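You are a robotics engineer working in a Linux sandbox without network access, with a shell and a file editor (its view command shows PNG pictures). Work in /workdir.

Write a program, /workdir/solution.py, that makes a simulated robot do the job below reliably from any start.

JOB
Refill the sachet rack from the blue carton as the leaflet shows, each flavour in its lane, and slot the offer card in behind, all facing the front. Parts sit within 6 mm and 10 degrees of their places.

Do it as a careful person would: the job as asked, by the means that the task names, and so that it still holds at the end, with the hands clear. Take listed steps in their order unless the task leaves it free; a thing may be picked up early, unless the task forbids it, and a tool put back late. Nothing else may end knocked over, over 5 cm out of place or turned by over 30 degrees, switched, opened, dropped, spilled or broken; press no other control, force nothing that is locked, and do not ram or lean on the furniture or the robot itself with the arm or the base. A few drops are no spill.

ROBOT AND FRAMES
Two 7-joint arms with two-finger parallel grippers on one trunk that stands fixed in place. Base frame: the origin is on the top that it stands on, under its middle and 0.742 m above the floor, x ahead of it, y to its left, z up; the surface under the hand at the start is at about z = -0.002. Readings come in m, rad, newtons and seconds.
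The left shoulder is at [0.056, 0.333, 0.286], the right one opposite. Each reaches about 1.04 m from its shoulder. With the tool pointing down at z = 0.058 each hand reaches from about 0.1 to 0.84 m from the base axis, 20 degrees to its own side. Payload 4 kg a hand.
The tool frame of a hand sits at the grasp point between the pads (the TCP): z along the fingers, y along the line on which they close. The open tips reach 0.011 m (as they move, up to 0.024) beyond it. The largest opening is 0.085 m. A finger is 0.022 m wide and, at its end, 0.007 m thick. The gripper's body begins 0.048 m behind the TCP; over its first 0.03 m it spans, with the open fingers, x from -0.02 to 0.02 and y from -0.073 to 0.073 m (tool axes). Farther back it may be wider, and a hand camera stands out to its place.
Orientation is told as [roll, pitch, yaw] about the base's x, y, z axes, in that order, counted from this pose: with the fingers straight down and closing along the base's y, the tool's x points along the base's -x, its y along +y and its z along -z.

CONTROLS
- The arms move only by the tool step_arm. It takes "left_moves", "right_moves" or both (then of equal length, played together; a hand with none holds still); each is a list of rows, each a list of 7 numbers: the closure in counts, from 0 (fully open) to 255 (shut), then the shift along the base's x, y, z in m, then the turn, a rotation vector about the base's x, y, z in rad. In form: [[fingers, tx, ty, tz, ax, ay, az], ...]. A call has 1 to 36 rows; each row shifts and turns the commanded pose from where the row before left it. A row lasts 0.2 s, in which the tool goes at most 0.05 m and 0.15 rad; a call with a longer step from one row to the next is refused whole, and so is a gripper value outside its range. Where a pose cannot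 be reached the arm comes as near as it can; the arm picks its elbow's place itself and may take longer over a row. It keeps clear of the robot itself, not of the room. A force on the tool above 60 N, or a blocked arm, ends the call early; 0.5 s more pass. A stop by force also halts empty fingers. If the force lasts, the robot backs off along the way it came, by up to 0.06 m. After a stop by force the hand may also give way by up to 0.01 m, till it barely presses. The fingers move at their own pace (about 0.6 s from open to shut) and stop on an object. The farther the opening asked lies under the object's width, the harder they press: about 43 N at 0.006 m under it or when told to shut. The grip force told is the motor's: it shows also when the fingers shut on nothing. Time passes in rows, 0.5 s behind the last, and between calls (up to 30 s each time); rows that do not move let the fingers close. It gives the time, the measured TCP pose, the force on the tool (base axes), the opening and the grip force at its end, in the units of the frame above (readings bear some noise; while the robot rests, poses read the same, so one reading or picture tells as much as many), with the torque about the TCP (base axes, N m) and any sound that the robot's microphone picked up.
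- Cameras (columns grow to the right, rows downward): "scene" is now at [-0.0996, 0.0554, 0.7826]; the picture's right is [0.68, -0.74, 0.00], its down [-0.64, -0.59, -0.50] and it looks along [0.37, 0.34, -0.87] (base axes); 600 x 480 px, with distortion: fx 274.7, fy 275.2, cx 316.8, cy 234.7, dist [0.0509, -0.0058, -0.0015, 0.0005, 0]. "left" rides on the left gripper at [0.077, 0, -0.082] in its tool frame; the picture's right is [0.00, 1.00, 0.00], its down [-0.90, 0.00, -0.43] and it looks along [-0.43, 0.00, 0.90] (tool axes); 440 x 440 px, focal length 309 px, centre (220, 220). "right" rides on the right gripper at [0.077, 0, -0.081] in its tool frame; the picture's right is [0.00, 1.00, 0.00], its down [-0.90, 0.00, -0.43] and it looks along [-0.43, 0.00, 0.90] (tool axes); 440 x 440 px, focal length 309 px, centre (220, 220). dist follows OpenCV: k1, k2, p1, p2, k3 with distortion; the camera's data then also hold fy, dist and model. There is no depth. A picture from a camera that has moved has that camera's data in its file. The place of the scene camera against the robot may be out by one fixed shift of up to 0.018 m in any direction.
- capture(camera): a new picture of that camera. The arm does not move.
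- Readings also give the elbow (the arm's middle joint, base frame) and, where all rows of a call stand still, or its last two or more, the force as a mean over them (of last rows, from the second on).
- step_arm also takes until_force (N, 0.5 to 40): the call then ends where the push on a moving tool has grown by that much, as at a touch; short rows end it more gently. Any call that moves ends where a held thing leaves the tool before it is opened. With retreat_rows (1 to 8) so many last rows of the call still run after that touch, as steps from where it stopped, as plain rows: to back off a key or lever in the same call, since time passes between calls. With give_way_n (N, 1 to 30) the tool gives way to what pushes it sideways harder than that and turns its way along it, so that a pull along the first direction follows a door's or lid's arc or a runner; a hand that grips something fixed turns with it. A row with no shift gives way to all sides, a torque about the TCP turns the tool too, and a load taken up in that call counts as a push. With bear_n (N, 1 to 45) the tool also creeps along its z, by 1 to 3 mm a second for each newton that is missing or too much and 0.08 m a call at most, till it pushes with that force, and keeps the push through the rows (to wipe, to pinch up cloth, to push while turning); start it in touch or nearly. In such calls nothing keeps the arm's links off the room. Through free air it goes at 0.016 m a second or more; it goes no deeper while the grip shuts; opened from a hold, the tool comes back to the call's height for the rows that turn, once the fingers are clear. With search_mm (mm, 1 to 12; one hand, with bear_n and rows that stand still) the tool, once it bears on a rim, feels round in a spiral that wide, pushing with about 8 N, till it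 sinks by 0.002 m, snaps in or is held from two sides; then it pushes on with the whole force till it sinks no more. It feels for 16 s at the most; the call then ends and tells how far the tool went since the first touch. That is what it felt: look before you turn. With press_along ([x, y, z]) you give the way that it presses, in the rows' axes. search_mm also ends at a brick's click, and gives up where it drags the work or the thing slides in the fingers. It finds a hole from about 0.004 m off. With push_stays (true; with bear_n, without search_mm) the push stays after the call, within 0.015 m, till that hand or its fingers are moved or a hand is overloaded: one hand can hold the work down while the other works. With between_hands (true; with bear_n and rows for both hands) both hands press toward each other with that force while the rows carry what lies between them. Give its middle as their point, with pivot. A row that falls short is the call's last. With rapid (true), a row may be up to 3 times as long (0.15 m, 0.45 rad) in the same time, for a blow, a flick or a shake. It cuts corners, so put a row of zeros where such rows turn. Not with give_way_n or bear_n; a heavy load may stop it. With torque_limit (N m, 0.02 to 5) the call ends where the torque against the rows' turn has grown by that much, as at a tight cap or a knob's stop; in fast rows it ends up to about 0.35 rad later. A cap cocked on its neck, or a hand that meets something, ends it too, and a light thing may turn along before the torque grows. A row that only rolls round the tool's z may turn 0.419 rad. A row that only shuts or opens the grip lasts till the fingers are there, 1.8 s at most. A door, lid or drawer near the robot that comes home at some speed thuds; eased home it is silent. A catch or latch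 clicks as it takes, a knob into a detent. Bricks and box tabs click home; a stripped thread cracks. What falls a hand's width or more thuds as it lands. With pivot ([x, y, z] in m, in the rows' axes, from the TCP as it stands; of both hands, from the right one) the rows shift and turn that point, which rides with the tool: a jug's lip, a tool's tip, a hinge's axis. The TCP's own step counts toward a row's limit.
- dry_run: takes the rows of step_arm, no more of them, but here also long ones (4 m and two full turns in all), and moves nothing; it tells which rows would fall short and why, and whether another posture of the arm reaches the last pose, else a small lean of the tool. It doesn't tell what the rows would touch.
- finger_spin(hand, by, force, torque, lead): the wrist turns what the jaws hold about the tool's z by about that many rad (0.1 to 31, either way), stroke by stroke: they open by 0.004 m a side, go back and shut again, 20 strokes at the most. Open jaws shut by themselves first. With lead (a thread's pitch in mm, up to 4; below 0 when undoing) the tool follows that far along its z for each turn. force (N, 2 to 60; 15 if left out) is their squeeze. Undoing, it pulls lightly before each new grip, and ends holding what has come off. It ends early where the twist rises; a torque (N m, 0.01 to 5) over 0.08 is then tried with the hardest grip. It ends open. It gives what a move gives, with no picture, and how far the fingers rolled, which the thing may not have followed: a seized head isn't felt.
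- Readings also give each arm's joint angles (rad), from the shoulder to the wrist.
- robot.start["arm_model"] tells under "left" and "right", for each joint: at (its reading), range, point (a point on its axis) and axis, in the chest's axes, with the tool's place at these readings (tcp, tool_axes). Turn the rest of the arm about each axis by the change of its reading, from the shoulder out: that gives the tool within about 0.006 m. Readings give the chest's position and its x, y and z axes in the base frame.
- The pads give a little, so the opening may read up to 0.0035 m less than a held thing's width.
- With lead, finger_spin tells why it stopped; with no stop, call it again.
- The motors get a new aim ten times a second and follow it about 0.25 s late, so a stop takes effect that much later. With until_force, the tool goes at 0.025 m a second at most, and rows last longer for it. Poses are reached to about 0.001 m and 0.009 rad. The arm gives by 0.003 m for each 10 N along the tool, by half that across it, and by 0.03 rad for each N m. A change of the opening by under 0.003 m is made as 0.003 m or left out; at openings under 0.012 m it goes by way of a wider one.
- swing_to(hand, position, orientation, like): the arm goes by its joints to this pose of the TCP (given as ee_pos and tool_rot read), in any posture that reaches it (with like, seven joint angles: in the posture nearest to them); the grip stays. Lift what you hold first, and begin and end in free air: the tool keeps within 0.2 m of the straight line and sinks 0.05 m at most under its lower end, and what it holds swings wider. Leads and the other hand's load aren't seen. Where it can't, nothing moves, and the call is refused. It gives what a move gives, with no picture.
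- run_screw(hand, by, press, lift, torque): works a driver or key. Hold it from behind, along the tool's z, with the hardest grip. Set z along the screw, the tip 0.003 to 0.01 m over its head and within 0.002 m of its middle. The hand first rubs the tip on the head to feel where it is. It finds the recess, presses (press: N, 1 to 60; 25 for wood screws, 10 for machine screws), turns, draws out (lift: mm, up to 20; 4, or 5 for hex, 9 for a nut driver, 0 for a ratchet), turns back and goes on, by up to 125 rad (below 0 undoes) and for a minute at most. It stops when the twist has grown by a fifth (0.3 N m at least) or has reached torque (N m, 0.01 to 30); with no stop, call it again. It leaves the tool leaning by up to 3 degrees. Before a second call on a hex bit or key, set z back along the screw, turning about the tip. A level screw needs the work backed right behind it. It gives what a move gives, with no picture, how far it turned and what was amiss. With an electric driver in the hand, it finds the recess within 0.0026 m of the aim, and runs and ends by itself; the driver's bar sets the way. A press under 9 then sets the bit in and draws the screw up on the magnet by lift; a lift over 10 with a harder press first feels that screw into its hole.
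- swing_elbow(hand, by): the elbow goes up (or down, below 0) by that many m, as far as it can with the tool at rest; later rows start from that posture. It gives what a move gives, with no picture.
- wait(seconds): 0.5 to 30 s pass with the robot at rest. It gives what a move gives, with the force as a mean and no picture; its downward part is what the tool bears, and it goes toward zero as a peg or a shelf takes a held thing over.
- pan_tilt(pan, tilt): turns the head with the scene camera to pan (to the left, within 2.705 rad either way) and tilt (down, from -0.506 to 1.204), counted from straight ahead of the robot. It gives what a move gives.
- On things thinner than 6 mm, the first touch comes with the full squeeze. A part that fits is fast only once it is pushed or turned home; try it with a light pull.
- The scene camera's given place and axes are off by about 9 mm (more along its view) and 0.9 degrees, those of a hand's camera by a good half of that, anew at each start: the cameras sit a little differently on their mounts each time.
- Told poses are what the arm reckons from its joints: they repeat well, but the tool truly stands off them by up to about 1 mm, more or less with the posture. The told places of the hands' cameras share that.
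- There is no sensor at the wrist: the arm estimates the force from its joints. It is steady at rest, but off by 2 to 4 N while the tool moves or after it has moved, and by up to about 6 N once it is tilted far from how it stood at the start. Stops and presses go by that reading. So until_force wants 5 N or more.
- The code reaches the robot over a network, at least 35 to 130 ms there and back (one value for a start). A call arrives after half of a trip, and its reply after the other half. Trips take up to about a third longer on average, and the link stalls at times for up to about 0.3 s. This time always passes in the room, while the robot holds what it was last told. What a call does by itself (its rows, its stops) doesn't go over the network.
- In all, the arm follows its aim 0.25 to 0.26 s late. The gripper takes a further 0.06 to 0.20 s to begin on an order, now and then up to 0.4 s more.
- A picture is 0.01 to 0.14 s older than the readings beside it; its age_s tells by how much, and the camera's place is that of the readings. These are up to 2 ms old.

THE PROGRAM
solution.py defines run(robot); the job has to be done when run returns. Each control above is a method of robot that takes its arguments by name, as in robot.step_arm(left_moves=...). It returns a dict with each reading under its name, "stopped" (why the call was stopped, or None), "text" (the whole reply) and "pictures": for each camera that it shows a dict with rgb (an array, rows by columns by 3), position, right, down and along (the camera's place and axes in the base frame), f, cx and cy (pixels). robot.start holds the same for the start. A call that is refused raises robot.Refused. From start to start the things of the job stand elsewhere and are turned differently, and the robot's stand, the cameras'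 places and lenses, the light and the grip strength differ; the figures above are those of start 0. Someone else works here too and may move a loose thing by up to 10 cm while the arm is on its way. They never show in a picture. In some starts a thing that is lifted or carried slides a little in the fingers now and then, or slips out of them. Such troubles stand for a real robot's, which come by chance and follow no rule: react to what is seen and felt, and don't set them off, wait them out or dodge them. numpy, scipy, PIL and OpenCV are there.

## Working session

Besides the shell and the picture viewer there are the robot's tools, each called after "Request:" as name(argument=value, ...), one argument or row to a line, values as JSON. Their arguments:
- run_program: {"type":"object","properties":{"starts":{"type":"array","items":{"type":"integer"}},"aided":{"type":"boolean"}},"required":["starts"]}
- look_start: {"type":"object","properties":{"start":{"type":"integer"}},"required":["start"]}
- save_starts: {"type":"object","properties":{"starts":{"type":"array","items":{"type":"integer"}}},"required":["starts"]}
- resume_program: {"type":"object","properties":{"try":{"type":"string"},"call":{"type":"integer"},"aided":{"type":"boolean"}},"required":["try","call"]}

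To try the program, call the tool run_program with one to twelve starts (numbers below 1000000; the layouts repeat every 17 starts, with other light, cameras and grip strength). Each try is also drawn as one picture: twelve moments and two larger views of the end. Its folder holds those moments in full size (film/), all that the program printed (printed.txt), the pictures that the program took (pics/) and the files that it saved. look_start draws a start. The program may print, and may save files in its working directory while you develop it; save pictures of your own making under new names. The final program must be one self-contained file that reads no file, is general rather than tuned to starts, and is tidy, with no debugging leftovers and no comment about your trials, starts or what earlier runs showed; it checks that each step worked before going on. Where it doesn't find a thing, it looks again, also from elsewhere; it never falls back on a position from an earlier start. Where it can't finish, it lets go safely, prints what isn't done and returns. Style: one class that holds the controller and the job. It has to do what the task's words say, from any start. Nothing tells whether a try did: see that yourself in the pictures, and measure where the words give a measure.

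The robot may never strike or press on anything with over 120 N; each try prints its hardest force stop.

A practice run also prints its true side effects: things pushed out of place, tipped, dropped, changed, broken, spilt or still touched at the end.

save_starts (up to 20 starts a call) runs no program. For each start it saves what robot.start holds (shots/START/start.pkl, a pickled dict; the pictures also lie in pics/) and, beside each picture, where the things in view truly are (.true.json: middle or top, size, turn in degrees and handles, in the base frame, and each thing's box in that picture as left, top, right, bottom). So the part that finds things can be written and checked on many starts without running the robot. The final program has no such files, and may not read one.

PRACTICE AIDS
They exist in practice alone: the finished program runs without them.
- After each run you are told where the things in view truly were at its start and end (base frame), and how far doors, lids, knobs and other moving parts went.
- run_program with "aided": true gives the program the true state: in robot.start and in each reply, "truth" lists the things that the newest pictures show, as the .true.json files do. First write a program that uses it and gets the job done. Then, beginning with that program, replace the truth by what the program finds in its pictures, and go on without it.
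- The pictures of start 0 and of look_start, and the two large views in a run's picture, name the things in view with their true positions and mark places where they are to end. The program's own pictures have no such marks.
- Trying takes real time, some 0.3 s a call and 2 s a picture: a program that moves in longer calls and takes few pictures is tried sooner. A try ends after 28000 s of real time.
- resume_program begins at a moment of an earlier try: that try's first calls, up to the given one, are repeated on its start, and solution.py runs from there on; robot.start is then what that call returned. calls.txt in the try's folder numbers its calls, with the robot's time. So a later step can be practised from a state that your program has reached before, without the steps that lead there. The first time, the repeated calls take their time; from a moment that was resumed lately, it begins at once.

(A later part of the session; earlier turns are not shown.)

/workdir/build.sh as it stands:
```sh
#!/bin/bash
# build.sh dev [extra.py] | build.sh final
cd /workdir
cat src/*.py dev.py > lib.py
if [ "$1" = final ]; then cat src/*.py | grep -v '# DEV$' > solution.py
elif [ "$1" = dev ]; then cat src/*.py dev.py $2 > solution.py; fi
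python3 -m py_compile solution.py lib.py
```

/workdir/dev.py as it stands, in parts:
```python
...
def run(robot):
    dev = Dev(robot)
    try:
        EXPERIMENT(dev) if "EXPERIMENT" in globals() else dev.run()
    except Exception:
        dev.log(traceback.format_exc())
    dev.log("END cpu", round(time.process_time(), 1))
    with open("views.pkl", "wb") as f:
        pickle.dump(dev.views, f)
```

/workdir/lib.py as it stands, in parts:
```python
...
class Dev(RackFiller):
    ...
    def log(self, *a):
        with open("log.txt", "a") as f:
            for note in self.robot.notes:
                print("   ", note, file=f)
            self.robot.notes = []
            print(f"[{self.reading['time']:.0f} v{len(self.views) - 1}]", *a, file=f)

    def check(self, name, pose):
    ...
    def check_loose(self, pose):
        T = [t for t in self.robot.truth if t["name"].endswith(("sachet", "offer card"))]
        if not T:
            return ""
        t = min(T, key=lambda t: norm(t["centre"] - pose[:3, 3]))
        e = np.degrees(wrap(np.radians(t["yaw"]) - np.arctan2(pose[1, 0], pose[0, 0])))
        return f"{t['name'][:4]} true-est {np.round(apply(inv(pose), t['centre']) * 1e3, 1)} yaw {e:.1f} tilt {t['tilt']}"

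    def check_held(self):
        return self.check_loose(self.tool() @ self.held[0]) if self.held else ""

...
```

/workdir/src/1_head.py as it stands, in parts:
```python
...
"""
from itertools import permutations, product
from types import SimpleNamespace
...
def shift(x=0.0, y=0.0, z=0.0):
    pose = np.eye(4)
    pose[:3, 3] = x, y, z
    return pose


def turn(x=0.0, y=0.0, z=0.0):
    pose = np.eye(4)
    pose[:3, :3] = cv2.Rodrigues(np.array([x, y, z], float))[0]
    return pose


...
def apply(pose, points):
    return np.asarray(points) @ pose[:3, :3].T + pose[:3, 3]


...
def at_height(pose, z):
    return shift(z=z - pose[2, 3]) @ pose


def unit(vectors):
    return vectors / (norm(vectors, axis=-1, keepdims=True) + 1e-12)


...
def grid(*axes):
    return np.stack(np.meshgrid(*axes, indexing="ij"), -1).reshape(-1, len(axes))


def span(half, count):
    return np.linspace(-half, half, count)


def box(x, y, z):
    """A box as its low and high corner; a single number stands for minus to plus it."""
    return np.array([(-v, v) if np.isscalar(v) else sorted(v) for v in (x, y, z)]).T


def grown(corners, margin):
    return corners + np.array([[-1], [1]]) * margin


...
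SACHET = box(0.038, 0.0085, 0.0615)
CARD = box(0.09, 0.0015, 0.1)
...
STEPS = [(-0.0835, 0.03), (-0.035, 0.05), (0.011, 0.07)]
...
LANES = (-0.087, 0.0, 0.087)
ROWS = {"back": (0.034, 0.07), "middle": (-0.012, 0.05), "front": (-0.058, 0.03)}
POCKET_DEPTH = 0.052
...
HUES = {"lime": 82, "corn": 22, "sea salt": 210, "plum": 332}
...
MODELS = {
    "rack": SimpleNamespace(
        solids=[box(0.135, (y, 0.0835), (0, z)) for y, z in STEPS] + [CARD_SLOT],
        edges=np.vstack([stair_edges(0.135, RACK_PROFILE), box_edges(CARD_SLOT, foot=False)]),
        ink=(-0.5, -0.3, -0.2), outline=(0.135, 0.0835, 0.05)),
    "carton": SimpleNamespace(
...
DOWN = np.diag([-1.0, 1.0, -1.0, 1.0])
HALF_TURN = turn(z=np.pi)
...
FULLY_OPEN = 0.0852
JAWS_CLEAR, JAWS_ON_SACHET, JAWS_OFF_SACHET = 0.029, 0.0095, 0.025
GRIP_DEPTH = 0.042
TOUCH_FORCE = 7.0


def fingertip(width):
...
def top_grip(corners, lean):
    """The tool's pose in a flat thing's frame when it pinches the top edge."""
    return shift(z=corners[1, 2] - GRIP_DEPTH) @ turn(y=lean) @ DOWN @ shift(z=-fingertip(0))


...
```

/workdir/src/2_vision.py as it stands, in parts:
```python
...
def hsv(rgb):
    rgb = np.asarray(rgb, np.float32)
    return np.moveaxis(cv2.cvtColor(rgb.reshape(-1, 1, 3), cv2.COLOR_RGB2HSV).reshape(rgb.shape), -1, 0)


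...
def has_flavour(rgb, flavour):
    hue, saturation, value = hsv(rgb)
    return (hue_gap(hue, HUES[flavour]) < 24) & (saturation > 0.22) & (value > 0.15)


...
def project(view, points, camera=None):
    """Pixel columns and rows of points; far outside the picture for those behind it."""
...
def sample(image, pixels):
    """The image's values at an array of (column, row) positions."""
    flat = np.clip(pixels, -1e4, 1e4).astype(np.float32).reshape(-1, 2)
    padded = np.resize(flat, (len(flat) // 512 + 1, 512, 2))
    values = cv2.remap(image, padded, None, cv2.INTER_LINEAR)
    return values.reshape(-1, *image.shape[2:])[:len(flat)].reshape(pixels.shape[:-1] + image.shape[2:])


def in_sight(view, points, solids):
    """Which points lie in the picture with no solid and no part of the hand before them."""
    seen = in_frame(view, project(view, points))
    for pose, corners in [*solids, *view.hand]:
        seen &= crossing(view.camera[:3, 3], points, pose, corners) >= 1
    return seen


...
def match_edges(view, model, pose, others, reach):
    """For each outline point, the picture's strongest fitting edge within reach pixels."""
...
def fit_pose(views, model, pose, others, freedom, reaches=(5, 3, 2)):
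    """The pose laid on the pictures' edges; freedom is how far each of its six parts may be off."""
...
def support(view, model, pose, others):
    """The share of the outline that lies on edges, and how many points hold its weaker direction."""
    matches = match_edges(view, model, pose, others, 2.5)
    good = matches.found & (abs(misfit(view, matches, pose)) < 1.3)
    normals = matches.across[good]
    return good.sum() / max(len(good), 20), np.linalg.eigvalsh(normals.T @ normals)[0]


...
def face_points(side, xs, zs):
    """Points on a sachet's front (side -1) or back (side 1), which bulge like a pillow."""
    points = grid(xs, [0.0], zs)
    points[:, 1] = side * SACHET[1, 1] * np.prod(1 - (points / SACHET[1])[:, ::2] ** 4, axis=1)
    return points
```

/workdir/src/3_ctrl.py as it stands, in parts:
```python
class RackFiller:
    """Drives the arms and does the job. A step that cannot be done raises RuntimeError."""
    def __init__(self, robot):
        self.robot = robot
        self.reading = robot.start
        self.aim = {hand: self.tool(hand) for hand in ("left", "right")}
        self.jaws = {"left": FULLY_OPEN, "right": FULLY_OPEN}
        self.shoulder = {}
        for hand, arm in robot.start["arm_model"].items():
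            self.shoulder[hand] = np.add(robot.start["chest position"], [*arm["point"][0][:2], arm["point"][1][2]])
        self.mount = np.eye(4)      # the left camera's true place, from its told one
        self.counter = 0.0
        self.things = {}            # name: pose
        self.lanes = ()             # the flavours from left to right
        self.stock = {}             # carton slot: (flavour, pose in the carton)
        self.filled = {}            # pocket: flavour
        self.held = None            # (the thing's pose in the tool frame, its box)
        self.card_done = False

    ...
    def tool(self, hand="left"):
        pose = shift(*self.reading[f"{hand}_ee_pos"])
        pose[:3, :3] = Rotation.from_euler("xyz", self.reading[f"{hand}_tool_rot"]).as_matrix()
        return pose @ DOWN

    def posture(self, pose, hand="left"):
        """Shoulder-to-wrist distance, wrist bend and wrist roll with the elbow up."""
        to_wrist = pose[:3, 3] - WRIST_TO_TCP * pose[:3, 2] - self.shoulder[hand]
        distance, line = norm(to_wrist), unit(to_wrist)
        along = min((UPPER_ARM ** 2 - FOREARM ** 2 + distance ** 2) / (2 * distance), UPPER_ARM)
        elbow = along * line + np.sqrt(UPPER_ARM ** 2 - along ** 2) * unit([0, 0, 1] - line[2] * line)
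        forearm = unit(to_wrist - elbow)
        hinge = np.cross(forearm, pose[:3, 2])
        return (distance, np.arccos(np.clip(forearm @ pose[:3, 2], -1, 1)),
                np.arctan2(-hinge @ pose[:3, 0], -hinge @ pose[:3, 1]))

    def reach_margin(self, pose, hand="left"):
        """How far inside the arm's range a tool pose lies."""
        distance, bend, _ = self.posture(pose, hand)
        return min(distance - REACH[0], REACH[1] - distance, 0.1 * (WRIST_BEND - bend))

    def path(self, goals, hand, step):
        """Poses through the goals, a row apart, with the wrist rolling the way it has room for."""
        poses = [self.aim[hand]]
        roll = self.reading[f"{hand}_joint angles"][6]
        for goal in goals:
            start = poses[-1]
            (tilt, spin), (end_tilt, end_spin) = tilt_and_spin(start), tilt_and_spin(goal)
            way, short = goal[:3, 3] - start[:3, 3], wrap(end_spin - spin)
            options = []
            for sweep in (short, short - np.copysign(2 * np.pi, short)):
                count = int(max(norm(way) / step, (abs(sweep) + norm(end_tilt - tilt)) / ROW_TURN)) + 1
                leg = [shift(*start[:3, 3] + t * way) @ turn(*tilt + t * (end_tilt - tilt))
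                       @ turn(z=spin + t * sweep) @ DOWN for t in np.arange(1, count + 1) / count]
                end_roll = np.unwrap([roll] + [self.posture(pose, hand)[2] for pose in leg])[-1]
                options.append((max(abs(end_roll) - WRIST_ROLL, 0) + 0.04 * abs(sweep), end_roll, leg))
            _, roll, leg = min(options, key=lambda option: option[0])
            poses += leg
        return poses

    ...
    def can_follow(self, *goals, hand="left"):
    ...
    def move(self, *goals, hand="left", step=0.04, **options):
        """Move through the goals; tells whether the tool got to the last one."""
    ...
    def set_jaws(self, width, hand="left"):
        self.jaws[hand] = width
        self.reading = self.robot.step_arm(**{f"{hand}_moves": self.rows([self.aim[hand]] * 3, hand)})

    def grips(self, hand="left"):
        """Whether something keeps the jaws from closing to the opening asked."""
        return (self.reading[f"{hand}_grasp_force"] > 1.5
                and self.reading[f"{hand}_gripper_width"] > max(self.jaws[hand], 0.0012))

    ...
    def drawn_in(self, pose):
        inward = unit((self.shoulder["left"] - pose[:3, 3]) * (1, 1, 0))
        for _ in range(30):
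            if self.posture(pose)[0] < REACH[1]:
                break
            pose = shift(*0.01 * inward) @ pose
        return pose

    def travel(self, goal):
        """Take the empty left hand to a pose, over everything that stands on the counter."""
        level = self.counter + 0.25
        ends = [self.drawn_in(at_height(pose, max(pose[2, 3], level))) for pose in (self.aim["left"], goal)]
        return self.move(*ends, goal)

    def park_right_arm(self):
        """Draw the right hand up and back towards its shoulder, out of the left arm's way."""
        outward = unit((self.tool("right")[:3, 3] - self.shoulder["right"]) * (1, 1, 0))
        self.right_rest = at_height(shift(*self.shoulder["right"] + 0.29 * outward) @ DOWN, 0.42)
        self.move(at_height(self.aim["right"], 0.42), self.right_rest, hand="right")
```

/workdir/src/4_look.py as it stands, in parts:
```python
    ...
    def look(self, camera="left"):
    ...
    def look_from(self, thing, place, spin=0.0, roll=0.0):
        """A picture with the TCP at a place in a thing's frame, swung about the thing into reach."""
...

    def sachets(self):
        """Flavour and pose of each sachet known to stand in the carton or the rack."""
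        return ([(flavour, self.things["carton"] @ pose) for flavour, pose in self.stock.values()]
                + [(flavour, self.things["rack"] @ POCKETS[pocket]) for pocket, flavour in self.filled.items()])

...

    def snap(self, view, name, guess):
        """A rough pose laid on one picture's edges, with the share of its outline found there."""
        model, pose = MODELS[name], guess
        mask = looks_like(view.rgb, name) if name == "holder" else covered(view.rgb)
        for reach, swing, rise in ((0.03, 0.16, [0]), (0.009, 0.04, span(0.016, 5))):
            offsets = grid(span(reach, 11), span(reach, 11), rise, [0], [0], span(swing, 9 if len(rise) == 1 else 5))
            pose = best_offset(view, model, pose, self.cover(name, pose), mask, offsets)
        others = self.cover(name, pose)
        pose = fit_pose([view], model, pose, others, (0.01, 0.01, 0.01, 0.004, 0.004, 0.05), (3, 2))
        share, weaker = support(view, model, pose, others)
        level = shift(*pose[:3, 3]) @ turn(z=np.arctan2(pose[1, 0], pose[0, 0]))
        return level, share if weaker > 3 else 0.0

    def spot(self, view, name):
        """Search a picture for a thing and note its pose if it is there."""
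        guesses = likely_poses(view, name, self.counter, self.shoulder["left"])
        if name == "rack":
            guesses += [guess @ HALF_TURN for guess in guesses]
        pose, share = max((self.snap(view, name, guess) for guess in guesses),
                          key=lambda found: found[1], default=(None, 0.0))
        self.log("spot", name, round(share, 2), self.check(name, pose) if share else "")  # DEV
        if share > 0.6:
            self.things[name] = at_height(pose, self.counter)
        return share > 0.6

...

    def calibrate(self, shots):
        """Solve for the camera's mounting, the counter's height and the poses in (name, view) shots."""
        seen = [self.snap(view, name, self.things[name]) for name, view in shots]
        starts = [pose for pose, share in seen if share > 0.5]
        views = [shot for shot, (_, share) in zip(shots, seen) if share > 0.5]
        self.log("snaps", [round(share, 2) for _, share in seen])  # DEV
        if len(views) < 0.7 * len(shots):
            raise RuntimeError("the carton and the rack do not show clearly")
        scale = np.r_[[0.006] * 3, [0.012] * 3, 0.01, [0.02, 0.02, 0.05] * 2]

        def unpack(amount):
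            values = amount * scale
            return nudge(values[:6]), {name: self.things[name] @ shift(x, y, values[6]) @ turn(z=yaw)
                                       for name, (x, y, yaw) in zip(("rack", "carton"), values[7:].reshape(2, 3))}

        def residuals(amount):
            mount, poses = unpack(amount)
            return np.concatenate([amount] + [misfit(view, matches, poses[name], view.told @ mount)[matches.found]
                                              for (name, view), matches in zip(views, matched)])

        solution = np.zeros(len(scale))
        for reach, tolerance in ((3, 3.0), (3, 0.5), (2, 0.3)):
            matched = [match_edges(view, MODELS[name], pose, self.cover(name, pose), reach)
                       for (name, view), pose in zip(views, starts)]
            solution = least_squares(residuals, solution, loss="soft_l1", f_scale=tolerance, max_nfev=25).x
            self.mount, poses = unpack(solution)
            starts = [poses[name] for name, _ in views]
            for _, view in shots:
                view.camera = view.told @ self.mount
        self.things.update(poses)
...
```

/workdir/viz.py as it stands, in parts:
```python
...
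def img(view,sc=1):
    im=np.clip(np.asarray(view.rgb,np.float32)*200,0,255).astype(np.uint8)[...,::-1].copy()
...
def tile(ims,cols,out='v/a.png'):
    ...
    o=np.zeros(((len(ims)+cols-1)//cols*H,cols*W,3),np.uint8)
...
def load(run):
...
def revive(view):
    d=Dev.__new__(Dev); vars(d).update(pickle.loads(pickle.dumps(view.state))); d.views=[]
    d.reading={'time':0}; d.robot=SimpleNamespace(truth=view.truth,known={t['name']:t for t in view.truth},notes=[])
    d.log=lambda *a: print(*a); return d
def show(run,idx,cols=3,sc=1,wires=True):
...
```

```bash
cd /workdir && python3 - <<'EOF'
p='src/1_head.py'; s=open(p).read()
a=s.index('ROWS = {"back"'); b=s.index('HUES =')
s=s[:a]+'''
# A place where something stands upright: in which thing, where in it, and how deep.
Socket = namedtuple("Socket", "thing x y floor depth")
POCKETS = [Socket("rack", x, y, floor, 0.052)       # in the order of filling
           for y, floor in ((0.034, 0.07), (-0.012, 0.05), (-0.058, 0.03)) for x in LANES[::-1]]
SLOTS = [Socket("carton", x, y, 0.004, 0.051)
         for x in (0.043, -0.043) for y in (0.1, 0.06, 0.02, -0.02, -0.06, -0.1)]
CARD_REST = Socket("holder", 0.0, 0.0, 0.006, 0.024)
CARD_PLACE = Socket("rack", 0.0, 0.074, 0.07, 0.046)
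'''+s[b:]
s=s.replace("from itertools","from collections import namedtuple\nfrom itertools")
open(p,'w').write(s)

p='src/3_ctrl.py'; s=open(p).read()
a=s.index('        self.lanes = ()'); b=s.index('        self.held = None')
s=s[:a]+'''        self.lanes = {}             # a lane's x: its flavour
        self.standing = {}          # socket: (flavour, the sachet's pose from its proper seat there)
'''+s[b:]
s=s.replace('''        return (distance, np.arccos(np.clip(forearm @ pose[:3, 2], -1, 1)),
                np.arctan2(-hinge @ pose[:3, 0], -hinge @ pose[:3, 1]))''','''        roll = np.arctan2(-hinge @ pose[:3, 0], -hinge @ pose[:3, 1])
        return distance, np.arccos(np.clip(forearm @ pose[:3, 2], -1, 1)), roll if hand == "left" else -roll''')
a=s.index('    def travel'); b=s.index('    def park_right_arm')
s=s[:a]+'''    def travel(self, goal):
        """Take the empty left hand to a pose, over everything on the counter and round its shoulder."""
        level = self.counter + (0.32 if self.card_done else 0.25)
        start, end = (self.drawn_in(at_height(pose, max(pose[2, 3], level))) for pose in (self.aim["left"], goal))
        offset, way = (start[:3, 3] - self.shoulder["left"])[:2], (end - start)[:2, 3]
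        nearest = offset + np.clip(-offset @ way / (way @ way + 1e-9), 0, 1) * way
        if norm(nearest) < 0.12:
            start = [start, shift(*0.2 * unit(nearest) - offset) @ start]
        return self.move(*np.reshape(start, (-1, 4, 4)), end, goal)

'''+s[b:]
s=s.replace('''            options = []
''','''            if np.allclose(start, goal, atol=1e-5):
                continue
            options = []
''')
open(p,'w').write(s)

p='src/4_look.py'; s=open(p).read()
a=s.index('    def sachets'); b=s.index('    def snap')
s=s[:a]+'''    def seat(self, socket, corners=SACHET):
        """The pose of a thing that stands properly in a socket."""
        return self.things[socket.thing] @ shift(socket.x, socket.y, socket.floor + corners[1, 2])

    def sachet_in(self, socket):
        return self.seat(socket) @ self.standing[socket][1]

    def solids(self, but=None):
        """Pose and box of all that is known to block the view, but one thing or one socket's sachet."""
        return ([(pose, solid) for name, pose in self.things.items() if name != but for solid in MODELS[name].solids]
                + [(self.sachet_in(socket), SACHET) for socket in self.standing if socket != but])

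    def cover(self, name, pose):
        """What may hide the outline of a thing at this pose, including what may stand in it."""
        known, self.things = self.things, {**self.things, name: pose}
        solids = self.solids(but=name)
        if name == "carton" and not self.standing:
            solids += [(self.seat(slot), SACHET) for slot in SLOTS]
        if name == "holder" and "card" not in self.things:
            solids.append((self.seat(CARD_REST, CARD), grown(CARD, 0.003)))
        self.things = known
        return solids

'''+s[b:]
a=s.index('        if share > 0.6:\n            self.things[name] = at_height'); b=s.index('    def calibrate')
s=s[:a]+'''        if share > 0.62:
            if name != "rack" and pose[:3, 0] @ self.things["rack"][:3, 0] < 0:
                pose = pose @ HALF_TURN
            self.things[name] = at_height(pose, self.counter)
        return share > 0.62

    def search_views(self, likely):
        """Pictures from over the likely poses, from the head, then from a fan round the shoulder."""
        for pose in likely:
            yield self.look_from(pose, OVERVIEW)
        yield self.look("scene")
        for radius, bearing in product((0.42, 0.27), np.radians([20, -10, 50, -40, 80, -65])):
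            place = self.shoulder["left"] + radius * np.array([np.cos(bearing), np.sin(bearing), 0])
            self.travel(at_height(shift(*place), 0.42) @ turn(z=bearing + np.pi) @ turn(y=0.35) @ DOWN)
            yield self.look()

    def find(self, name, *likely):
        """Find a thing and make sure of it in a second picture from above it."""
        for view in self.search_views(likely):
            if self.spot(view, name):
                first = self.things[name]
                if self.spot(self.look_from(first, OVERVIEW), name) and norm((self.things[name] - first)[:3, 3]) < 0.1:
                    return
        raise RuntimeError(f"the {name} is nowhere to be seen")

    def carton_views(self):
        return [self.look_from(self.things["carton"], *vantage) for vantage in (
            ((0, 0.14, 0.26), 0, -0.45), ((0, 0.03, 0.26), 0, -0.15), ((0, -0.03, 0.26), 0, 0.15),
            ((0, -0.14, 0.26), 0, 0.45))]

    def front_view(self):
        return self.look_from(self.things["rack"], (-0.06, -0.12, 0.27), np.pi / 2, 0.3)

    def survey(self):
        """Find carton and rack, calibrate the hand camera on them and read labels and sachets."""
        for _ in range(3):
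            self.find("rack")
            self.find("carton", self.things["rack"] @ shift(x=-0.25))
            of_carton = self.carton_views()
            of_rack = [self.front_view()] + [self.look_from(self.things["rack"], *vantage) for vantage in (
                ((0, 0, 0.26),), ((0, 0.07, 0.28), -np.pi / 2, -0.2), ((0.02, 0, 0.28), -2.6))]
            shots = [("carton", view) for view in of_carton] + [("rack", view) for view in of_rack]
            if self.calibrate(shots) and self.read_lanes(of_rack[0]) and self.read_stock(of_carton):
                return
        raise RuntimeError("the carton and the rack cannot be made out")

'''+s[b:]
a=s.index('        if len(views) < 0.7'); b=s.index('        scale = np.r_')
s=s[:a]+s[b:]
a=s.index('        for reach, tolerance in ((3, 3.0)')
s=s[:a]+'''        for reach, tolerance in ((3, 3.0), (3, 1.0), (2, 0.4)):
            matched = [match_edges(view, MODELS[name], pose, self.cover(name, pose), reach)
                       for (name, view), pose in zip(views, starts)]
            solution = least_squares(residuals, solution, loss="cauchy", f_scale=tolerance, max_nfev=25).x
            mount, poses = unpack(solution)
            starts = [poses[name] for name, _ in views]
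            for _, view in shots:
                view.camera = view.told @ mount
        shares = [support(view, MODELS[name], poses[name], self.cover(name, poses[name]))[0] for name, view in shots]
        self.log("calibrated", np.round(solution[:7], 1), np.round(shares, 2), self.check("rack", poses["rack"]), self.check("carton", poses["carton"]))  # DEV
        if sorted(shares)[1] < 0.6 or abs(solution[:6]).max() > 4:
            return False
        self.mount, self.counter = mount, poses["rack"][2, 3]
        self.things.update(poses)
        return True

    def read_lanes(self, view):
        """The lanes' flavours, from the labels on the rack's front."""
        labels = [sample(view.rgb, project(view, apply(
            self.things["rack"], grid(x + span(0.033, 12), [STEPS[0][0]], [0.008, 0.015, 0.022])))) for x in LANES]
        shares = {order: [has_flavour(label, flavour).mean() for label, flavour in zip(labels, order)]
                  for order in permutations(HUES, len(LANES))}
        order = max(shares, key=lambda order: sum(shares[order]))
        self.log("lanes", order, np.round(shares[order], 2))  # DEV
        self.lanes = dict(zip(LANES, order))
        return min(shares[order]) > 0.25

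    def read_sachet(self, views, pose, others):
        """Flavour (by the plain top band) and turn (by the cracker on the front) of a sachet, if one is there."""
        bands = [face_colours(views, pose, side, (0.049, 0.052, 0.055), others) for side in (-1, 1)]
        shares = {flavour: min(has_flavour(band, flavour).mean() if len(band) else 0 for band in bands)
                  for flavour in HUES}
        flavour = max(shares, key=shares.get)
        if shares[flavour] < 0.6:
            self.log("nothing", np.round(max(shares.values()), 2))  # DEV
            return None
        printed = []
        for side, band in zip((-1, 1), bands):
            middle = face_colours(views, pose, side, np.linspace(0.008, 0.03, 8), others)
            printed.append(np.mean(norm(unit(middle) - unit(np.median(band, axis=0)), axis=1)))
        self.log("sachet", flavour, np.round(sorted(shares.values())[-2:], 2), np.round(printed, 3), np.round(np.median(hsv(np.vstack(bands)), axis=1), 2), self.check_loose(pose))  # DEV
        return flavour, np.eye(4) if printed[0] > printed[1] else HALF_TURN

    def read_stock(self, views):
        """Note what stands in the carton; tells whether it is enough for the rack."""
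        self.standing = {}
        for slot in SLOTS:
            others = [(self.seat(other), box(0.04, 0.005, 0.063)) for other in SLOTS if other != slot]
            sachet = self.read_sachet(views, self.seat(slot), others)
            if sachet:
                self.standing[slot] = sachet
        flavours = [flavour for flavour, _ in self.standing.values()]
        return all(flavours.count(flavour) >= len(POCKETS) // len(LANES) for flavour in self.lanes.values())

    def track(self, view, name):
        """Refresh a thing's pose from a picture; False if it is no longer there."""
        model, others = MODELS[name], self.solids(but=name)
        pose = fit_pose([view], model, self.things[name], others, (0.001, 0.001, 0, 0, 0, 0.003))
        share, weaker = support(view, model, pose, others)
        self.log("track", name, round(share, 2), round(weaker, 1), np.round(apply(inv(self.things[name]), pose[:3, 3]) * 1e3, 1), self.check(name, pose))  # DEV
        return share > 0.55

'''
open(p,'w').write(s)
p='src/2_vision.py'; s=open(p).read()
s=s.rstrip('\n')+'''


def face_colours(views, pose, side, heights, others):
    """The colours that the views show of one face of a sachet."""
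    points = apply(pose, face_points(side, span(0.022, 12), heights))
    colours = [np.empty((0, 3))]
    for view in views:
        if side * unit(view.camera[:3, 3] - points.mean(0)) @ pose[:3, 1] > 0.12:
            colours.append(sample(view.rgb, project(view, points))[in_sight(view, points, others)])
    return np.vstack(colours)


'''
open(p,'w').write(s)
p='src/1_head.py'; s=open(p).read()
s=s.replace("TOUCH_FORCE = 7.0\n","TOUCH_FORCE = 7.0\nOVERVIEW = (0, 0.07, 0.38)\n")
open(p,'w').write(s)
EOF
cat > src/6_job.py <<'EOF'
    # ------------------------------------------------------------ the job

    def best_grip(self, corners, stations):
        """The top pinch, leaning as little as it can, with which the arm reaches all the stations."""
        usual = stations[0][:3, 0] @ self.things["rack"][:3, 0] > 0
        options = []
        for lean, reverse in product(span(0.42, 15), (False, True)):
            grip = (HALF_TURN if reverse == usual else np.eye(4)) @ top_grip(corners, lean)
            margin = min(self.reach_margin(pose @ grip) for pose in stations)
            options.append((abs(lean) + 0.3 * reverse - 30 * min(margin, 0.012), grip))
        for cost, grip in sorted(options, key=lambda option: option[0])[:16]:
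            if self.can_follow(*[pose @ grip for pose in stations]):
                self.log("grip", round(cost + 0.36, 2), np.round(grip[0, ::2], 2))  # DEV
                return grip
        raise RuntimeError("no grip reaches both the thing and its place")

    def carry_route(self, start, socket, corners):
        """A thing's way from where it stands: up, to the rack's end, then along its row."""
        rack = self.things["rack"]
        end = np.copysign(0.14 + corners[1, 0], apply(inv(rack), start[:3, 3])[0])
        in_the_way = [self.seat(other)[2, 3] + SACHET[1, 2] for other in self.standing
                      if other.thing == "carton" or (other.y == socket.y and (other.x - socket.x) * end > 0)]
        level = max(in_the_way + [self.counter + 0.125]) + 0.028 + corners[1, 2]
        return [at_height(pose, level) for pose in (start, rack @ shift(end, socket.y), self.seat(socket))]

    def pinch(self, pose, grip, corners, width):
        """Come down on a thing from just above it and close the jaws; tells whether it is held."""
        if not self.move(pose @ grip, step=0.01, until_force=TOUCH_FORCE):
            return False
        self.set_jaws(width)
        self.held = (inv(grip), corners) if self.grips() else None
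        self.log("pinch", self.reading["left_gripper_width"], self.reading["left_grasp_force"], self.check_held())  # DEV
        return self.grips()

    def lower_into(self, socket, offsets):
        """Lower the held thing into a socket; off a rim, it tries again a little aside."""
        in_tool, corners = self.held
        foot = [0, 0, corners[0, 2]]
        for x, y in offsets:
            goal = self.seat(socket, corners) @ shift(x, y)
            self.move(shift(z=socket.depth + 0.025) @ goal @ inv(in_tool), step=0.02)
            if not self.grips():
                return False
            self.log("above", self.check_held())  # DEV
            way = apply(goal, foot) - apply(self.tool() @ in_tool, foot) - [0, 0, 0.002]
            self.move(shift(*way) @ self.aim["left"], step=0.005, until_force=TOUCH_FORCE)
            short = (self.tool() @ in_tool)[2, 3] - goal[2, 3]
            self.log("lower", x, y, round(short, 4), self.check_held())  # DEV
            if short < socket.depth / 2 or not self.grips():
                return True
        return False

    def let_go(self, width):
        self.set_jaws(width)
        self.held = None
        self.move(shift(z=0.07) @ self.aim["left"], step=0.02)

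    def fill(self, pocket):
        flavour = self.lanes[pocket.x]
        sources = [slot for slot in SLOTS if slot in self.standing and self.standing[slot][0] == flavour]
        if not sources:
            return
        source = min(sources, key=lambda slot: round(self.standing[slot][1][0, 0]))
        stands = self.sachet_in(source)
        route = self.carry_route(stands, pocket, SACHET)
        grip = self.best_grip(SACHET, [route[0], stands, *route, self.seat(pocket)])
        self.jaws["left"] = JAWS_CLEAR
        self.travel(shift(z=0.1) @ stands @ grip)
        self.track(self.look(), "carton")
        self.move(shift(z=GRIP_DEPTH + 0.01) @ stands @ grip)
        if not self.pinch(stands, grip, SACHET, JAWS_ON_SACHET):
            raise RuntimeError("no pinch")
        del self.standing[source]
        self.move(shift(z=source.depth + 0.005) @ stands @ grip, step=0.015)
        if self.grips():
            self.move(*[pose @ grip for pose in route], step=0.03)
        if self.grips():
            self.track(self.look(), "rack")
            self.lower_into(pocket, [(0, 0), (0.003, 0), (-0.003, 0)])
        if not self.grips():
            self.log("EVENT lost", np.round(apply(inv(self.things["rack"]), self.tool()[:3, 3]), 3))
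            self.held = None
            here = at_height(self.aim["left"], 0)[:3, 3]
            self.jaws["left"] = FULLY_OPEN
            frame = shift(*here - self.things["rack"][:3, 3]) @ self.things["rack"]
            for v in (((0, 0.1, 0.3), 0, -0.35), ((0, -0.1, 0.3), 0, 0.35)):
                self.look_from(frame, *v)
            self.log("EVENT strays", [(t["name"], np.round(apply(inv(self.things["rack"]), t["centre"]), 3), t["tilt"]) for t in self.robot.truth if t["name"].endswith("sachet") and t["tilt"] > 8])
            return
        self.let_go(JAWS_OFF_SACHET)
        self.standing[pocket] = (flavour, np.eye(4))
        self.look()
        self.log("placed", self.check_loose(self.seat(pocket)))

    def measure_card(self):
        """Find the card in its holder and which way it faces."""
        self.things.pop("card", None)
        self.jaws["left"] = FULLY_OPEN
        self.find("holder", self.things["rack"] @ shift(x=0.25))
        holder = self.things["holder"]
        views = [self.look_from(holder, *vantage) for vantage in (
            ((0, 0.09, 0.3), -1.0), ((0, 0.04, 0.3), 0, -0.15), ((0, -0.03, 0.3), 0, 0.15))]
        self.things["holder"] = fit_pose(views, MODELS["holder"], holder, self.cover("holder", holder),
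                                         (0.005, 0.005, 0, 0, 0, 0.03))
        self.log("holder", self.check("holder", self.things["holder"]))  # DEV
        card = fit_pose(views, MODELS["card"], self.seat(CARD_REST, CARD), self.solids(),
                        (0.004, 0.002, 0.001, 0.02, 0.003, 0.01), (8, 4, 2))
        self.log("card", self.check_loose(card), [np.round(support(v, MODELS["card"], card, self.solids()), 2) for v in views])  # DEV
        return card

    def place_card(self):
        stands = self.measure_card()
        route = self.carry_route(stands, CARD_PLACE, CARD)
        grip = self.best_grip(CARD, [route[0], stands, *route, self.seat(CARD_PLACE, CARD)])
        self.jaws["left"] = JAWS_CLEAR
        self.travel(shift(z=GRIP_DEPTH + 0.03) @ stands @ grip)
        self.look()
        if not self.pinch(stands, grip, CARD, 0.0):
            raise RuntimeError("no pinch")
        self.move(shift(z=0.03) @ stands @ grip, step=0.01)
        if self.grips():
            self.move(*[pose @ grip for pose in route], step=0.03)
        if self.grips():
            self.track(self.look(), "rack")
            self.lower_into(CARD_PLACE, [(0, 0), (0, 0.002), (0, -0.002), (0.003, 0), (-0.003, 0)])
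        if not self.grips():
            self.log("EVENT lost card")
        self.let_go(0.02)
        self.card_done = True
        self.look()
        self.log("placed", self.check_loose(self.seat(CARD_PLACE, CARD)))

    def run(self):
        self.park_right_arm()
        self.survey()
        for i, pocket in enumerate(POCKETS):
            self.fill(pocket)
            if i % 3 == 2:
                self.jaws["left"] = FULLY_OPEN
                self.front_view()
        self.place_card()
        self.front_view()


def run(robot):
    RackFiller(robot).run()
EOF
./build.sh dev
```

```text
(no output)
```

Request:
run_program(
  starts=[3,9],
  aided=true,
)

```text
start 3: the program ran to its end; ended at 37 s after 26 calls; force stops 0; side effects: none; picture: runs/008_start3/film.png
truly, at the start (base frame, m): sachet rack middle [0.437, 0.376, 0.055], turned -138.0 degrees; corn cracker sachet middle [0.642, 0.647, 0.06], turned -148.0 degrees; lime biscuit sachet middle [0.569, 0.601, 0.06], turned -148.0 degrees; sea salt cracker sachet middle [0.663, 0.613, 0.06], turned 32.0 degrees; lime biscuit sachet middle [0.684, 0.58, 0.06], turned -148.0 degrees; corn cracker sachet middle [0.612, 0.534, 0.06], turned 32.0 degrees; sea salt cracker sachet middle [0.633, 0.5, 0.06], turned -148.0 degrees; sea salt cracker sachet middle [0.727, 0.512, 0.06], turned -148.0 degrees; corn cracker sachet middle [0.655, 0.466, 0.06], turned -148.0 degrees; lime biscuit sachet middle [0.749, 0.478, 0.06], turned 32.0 degrees; offer card middle [0.188, 0.182, 0.1], turned -168.0 degrees; sachet rack leaflet middle [0.521, 0.016, 0.127], turned -128.0 degrees; plum cracker sachet middle [0.59, 0.567, 0.06], turned -148.0 degrees; card holder middle [0.187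, 0.184, 0.009], turned -168.0 degrees; blue refill carton middle [0.659, 0.54, 0.025], turned -148.0 degrees; plum cracker sachet middle [0.706, 0.546, 0.06], turned -148.0 degrees
truly, at the end (base frame, m): sachet rack middle [0.437, 0.376, 0.055], turned -138.0 degrees; corn cracker sachet middle [0.642, 0.647, 0.06], turned -148.0 degrees; lime biscuit sachet middle [0.569, 0.601, 0.06], turned -148.0 degrees; sea salt cracker sachet middle [0.663, 0.613, 0.06], turned 32.0 degrees; corn cracker sachet middle [0.612, 0.534, 0.06], turned 32.0 degrees; sea salt cracker sachet middle [0.633, 0.5, 0.06], turned -148.0 degrees; sea salt cracker sachet middle [0.727, 0.512, 0.06], turned -148.0 degrees; corn cracker sachet middle [0.655, 0.466, 0.06], turned -148.0 degrees; lime biscuit sachet middle [0.749, 0.478, 0.06], turned 32.0 degrees; offer card middle [0.188, 0.182, 0.1], turned -168.0 degrees; plum cracker sachet middle [0.59, 0.567, 0.06], turned -148.0 degrees; blue refill carton middle [0.659, 0.54, 0.025], turned -148.0 degrees; card holder middle [0.187, 0.184, 0.009], turned -168.0 degrees; sachet rack leaflet middle [0.521, 0.016, 0.127], turned -128.0 degrees

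start 9: the program ran to its end; ended at 40 s after 27 calls; force stops 0; side effects: none; picture: runs/008_start9/film.png
truly, at the start (base frame, m): sachet rack middle [0.267, 0.464, 0.059], turned -133.0 degrees; corn cracker sachet middle [0.369, 0.791, 0.063], turned -126.0 degrees; lime biscuit sachet middle [0.318, 0.721, 0.063], turned -126.0 degrees; sea salt cracker sachet middle [0.401, 0.767, 0.063], turned 54.0 degrees; lime biscuit sachet middle [0.433, 0.743, 0.063], turned -126.0 degrees; corn cracker sachet middle [0.382, 0.674, 0.063], turned 54.0 degrees; sea salt cracker sachet middle [0.415, 0.65, 0.063], turned -126.0 degrees; sea salt cracker sachet middle [0.498, 0.696, 0.063], turned -126.0 degrees; corn cracker sachet middle [0.447, 0.627, 0.063], turned -126.0 degrees; lime biscuit sachet middle [0.53, 0.672, 0.063], turned 54.0 degrees; offer card middle [0.116, 0.233, 0.104], turned -124.0 degrees; plum cracker sachet middle [0.35, 0.698, 0.063], turned -126.0 degrees; sachet rack leaflet middle [0.575, 0.245, 0.13], turned -128.0 degrees; plum cracker sachet middle [0.466, 0.72, 0.063], turned -126.0 degrees; blue refill carton middle [0.424, 0.697, 0.029], turned -126.0 degrees
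truly, at the end (base frame, m): sachet rack middle [0.267, 0.464, 0.059], turned -133.0 degrees; corn cracker sachet middle [0.369, 0.791, 0.063], turned -126.0 degrees; lime biscuit sachet middle [0.318, 0.721, 0.063], turned -126.0 degrees; sea salt cracker sachet middle [0.401, 0.767, 0.063], turned 54.0 degrees; lime biscuit sachet middle [0.433, 0.743, 0.063], turned -126.0 degrees; corn cracker sachet middle [0.382, 0.674, 0.063], turned 54.0 degrees; sea salt cracker sachet middle [0.415, 0.65, 0.063], turned -126.0 degrees; sea salt cracker sachet middle [0.498, 0.696, 0.063], turned -126.0 degrees; corn cracker sachet middle [0.447, 0.627, 0.063], turned -126.0 degrees; offer card middle [0.116, 0.233, 0.104], turned -124.0 degrees; plum cracker sachet middle [0.35, 0.698, 0.063], turned -126.0 degrees; card holder middle [0.115, 0.234, 0.013], turned -124.0 degrees; blue refill carton middle [0.424, 0.697, 0.029], turned -126.0 degrees; plum cracker sachet middle [0.466, 0.72, 0.063], turned -126.0 degrees; sachet rack leaflet middle [0.575, 0.245, 0.13], turned -128.0 degrees
```

```bash
cd /workdir && cut -c1-150 runs/008_start9/log.txt | awk 'NR<42 || NR>85'; echo; cut -c1-150 runs/008_start3/log.txt | grep -v -e sachet -e above -e pinch | tail -40
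```

```text
[2 v0] spot rack 0.6 err [-12.2  -2.2  -6.1] yaw 0.42
[9 v1] spot rack 0.71 err [ 9.4 -3.3  2.5] yaw -0.15
[12 v2] spot rack 0.93 err [3.5 1.  4.7] yaw 0.03
[16 v3] spot carton 1.0 err [-3.1  0.   4.5] yaw 0.05
[18 v4] spot carton 1.0 err [-3.  -0.4  5.7] yaw 0.01
[39 v12] snaps [0.89, 0.0, 0.0, 0.98, 0.69, 0.92, 0.94, 0.94]
[39 v12] calibrated [ 0.5 -0.2  0.8  1.  -0.7 -0.2 -0.3] [0.88 1.   1.   0.98 0.7  0.95 0.72 0.93] err [-0.3  0.3 -1.1] yaw 0.07 err [-1.1 -0.  -1.1] 
[39 v12] lanes ('lime', 'corn', 'sea salt') [1. 1. 1.]
[39 v12] nothing 0.24
[39 v12] sachet corn [0. 1.] [0.079 0.073] [21.52  0.6   0.66] corn true-est [ 1.1 -0.1  0.6] yaw 0.2 tilt 0
[39 v12] sachet sea salt [0. 1.] [0.481 0.075] [211.57   0.4    0.62] sea  true-est [1.4 0.5 0.6] yaw 0.2 tilt 0
[39 v12] sachet corn [0.   0.94] [0.045 0.074] [19.77  0.61  0.62] corn true-est [ 1.5 -0.3  0.6] yaw -179.8 tilt 0
[39 v12] sachet plum [0.   0.94] [0.275 0.063] [344.05   0.45   0.68] plum true-est [ 1.  -0.3  0.6] yaw 0.2 tilt 0
[39 v12] nothing 0.42
[39 v12] nothing 0.44
[39 v12] sachet sea salt [0. 1.] [0.469 0.088] [212.46   0.45   0.75] sea  true-est [1.3 0.4 0.6] yaw 0.2 tilt 0
[39 v12] sachet plum [0.   0.92] [0.253 0.02 ] [334.3    0.35   0.67] plum true-est [0.8 0.4 0.6] yaw 0.2 tilt 0
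[39 v12] sachet lime [0.   0.67] [0.219 0.089] [70.12  0.6   0.54] lime true-est [1.7 0.2 0.6] yaw 0.2 tilt 0
[39 v12] sachet sea salt [0. 1.] [0.122 0.445] [198.74   0.4    0.67] sea  true-est [1.2 0.2 0.6] yaw -179.8 tilt 0
[39 v12] sachet corn [0. 1.] [0.074 0.072] [19.84  0.57  0.7 ] corn true-est [0.7 0.2 0.6] yaw 0.2 tilt 0
[39 v12] Traceback (most recent call last):
  File "solution.py", line 961, in run
    EXPERIMENT(dev) if "EXPERIMENT" in globals() else dev.run()
                                                      ~~~~~~~^^
  File "solution.py", line 861, in run
    self.survey()
    ~~~~~~~~~~~^^
  File "solution.py", line 636, in survey
    self.find("rack")
    ~~~~~~~~~^^^^^^^^
  File "solution.py", line 618, in find
    for view in self.search_views(likely):
                ~~~~~~~~~~~~~~~~~^^^^^^^^
  File "solution.py", line 610, in search_views
    yield self.look("scene")
          ~~~~~~~~~^^^^^^^^^
  File "solution.py", line 954, in look
    state=pickle.loads(pickle.dumps({k: v for k, v in vars(self).items() if k not in ("robot", "views", "reading")}))))
                       ~~~~~~~~~~~~^^^^^^^^^^^^^^^^^^^^^^^^^^^^^^^^^^^^^^^^^^^^^^^^^^^^^^^^^^^^^^^^^^^^^^^^^^^^^^^^^
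_pickle.PicklingError: Can't pickle <class '<run_path>.Socket'>: import of module '<run_path>' failed


[3 v0] spot rack 0.96 err [-11.1 -14.4  -8.6] yaw -0.52
[9 v1] spot rack 1.0 err [-5.5 -5.4  7.2] yaw -0.51
[12 v2] spot carton 0.0 
[12 v3] spot carton 0.99 err [ 3.7 13.  -3.3] yaw -0.24
[14 v4] spot carton 1.0 err [4.2 4.8 8.3] yaw -0.12
[35 v12] snaps [0.79, 0.0, 0.0, 1.0, 0.73, 1.0, 1.0, 0.91]
[35 v12] calibrated [ 0.2 -0.5  1.3 -0.8  0.7  0.1 -0.7] [0.76 1.   0.98 1.   0.74 1.   0.75 0.9 ] err [ 0.   0.2 -0.6] yaw -0.33 err [-0.   0.2 -0.6]
[35 v12] lanes ('lime', 'corn', 'sea salt') [1. 1. 1.]
[35 v12] nothing 0.23
[35 v12] nothing 0.42
[35 v12] nothing 0.39
[35 v12] Traceback (most recent call last):
  File "solution.py", line 961, in run
    EXPERIMENT(dev) if "EXPERIMENT" in globals() else dev.run()
                                                      ~~~~~~~^^
  File "solution.py", line 861, in run
    self.survey()
    ~~~~~~~~~~~^^
  File "solution.py", line 636, in survey
    self.find("rack")
    ~~~~~~~~~^^^^^^^^
  File "solution.py", line 618, in find
    for view in self.search_views(likely):
                ~~~~~~~~~~~~~~~~~^^^^^^^^
  File "solution.py", line 610, in search_views
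    yield self.look("scene")
          ~~~~~~~~~^^^^^^^^^
  File "solution.py", line 954, in look
    state=pickle.loads(pickle.dumps({k: v for k, v in vars(self).items() if k not in ("robot", "views", "reading")}))))
                       ~~~~~~~~~~~~^^^^^^^^^^^^^^^^^^^^^^^^^^^^^^^^^^^^^^^^^^^^^^^^^^^^^^^^^^^^^^^^^^^^^^^^^^^^^^^^^
_pickle.PicklingError: Can't pickle <class '<run_path>.Socket'>: import of module '<run_path>' failed

[35 v12] END cpu 5.4
```

```bash
cd /workdir && python3 - <<'EOF'
s=open('dev.py').read()
s=s.replace('''{k: v for k, v in vars(self).items() if k not in ("robot", "views", "reading")}''','''{k: ({tuple(a): b for a, b in v.items()} if k == "standing" else v) for k, v in vars(self).items() if k not in ("robot", "views", "reading")}''')
s=s.replace("dev.log(traceback.format_exc())",'dev.log("TRACE", *[l.strip() for l in traceback.format_exc().splitlines() if "^" not in l and "~" not in l][-7:])')
open('dev.py','w').write(s)
s=open('viz.py').read()
s=s.replace("d.views=[]\n","d.views=[]\n    d.standing={Socket(*k):v for k,v in d.standing.items()}\n")
open('viz.py','w').write(s)
EOF
./build.sh lib; cat > t4.py <<'EOF'
from viz import *
rows=[]
for run in ('008_start9','008_start3'):
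    V=load(run); d=revive(V[12])
    d.calibrate([('carton',v) for v in V[5:9]]+[('rack',v) for v in V[9:13]])
    for vi,side in ((8,-1),(7,-1),(5,1),(6,1)):
        row=[]
        for slot in SLOTS:
            P=apply(d.seat(slot),face_points(side,span(.038,50),np.linspace(.0615,-.005,44)))
            others=[(d.seat(o),box(.04,.005,.063)) for o in SLOTS if o!=slot]
            c=sample(V[vi].rgb,project(V[vi],P))*(0.35+0.65*in_sight(V[vi],P,others))[:,None]
            row.append(np.pad(c.reshape(50,44,3).transpose(1,0,2),((1,1),(1,1),(0,0))))
        rows.append(np.hstack(row))
im=img(SimpleNamespace(rgb=np.vstack(rows)),2.4)
top=np.hstack([img(v,.85) for v in V[5:9]])
tile([im,top],1); o=cv2.imread('v/a.png'); cv2.imwrite('v/a.png',o[:im.shape[0]+top.shape[0]])
EOF
python3 t4.py
```

```text
snaps [0.89, 0.0, 0.0, 0.98, 0.69, 0.92, 0.94, 0.94]
calibrated [ 0.5 -0.2  0.8  1.  -0.7 -0.2 -0.3] [0.88 1.   1.   0.98 0.7  0.95 0.72 0.93] err [-0.3  0.3 -1.1] yaw 0.07 err [-1.1 -0.  -1.1] yaw -0.16
snaps [0.79, 0.0, 0.0, 1.0, 0.73, 1.0, 1.0, 0.91]
calibrated [ 0.2 -0.5  1.3 -0.8  0.7  0.1 -0.7] [0.76 1.   0.98 1.   0.74 1.   0.75 0.9 ] err [ 0.   0.2 -0.6] yaw -0.33 err [-0.   0.2 -0.6] yaw 0.05
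```

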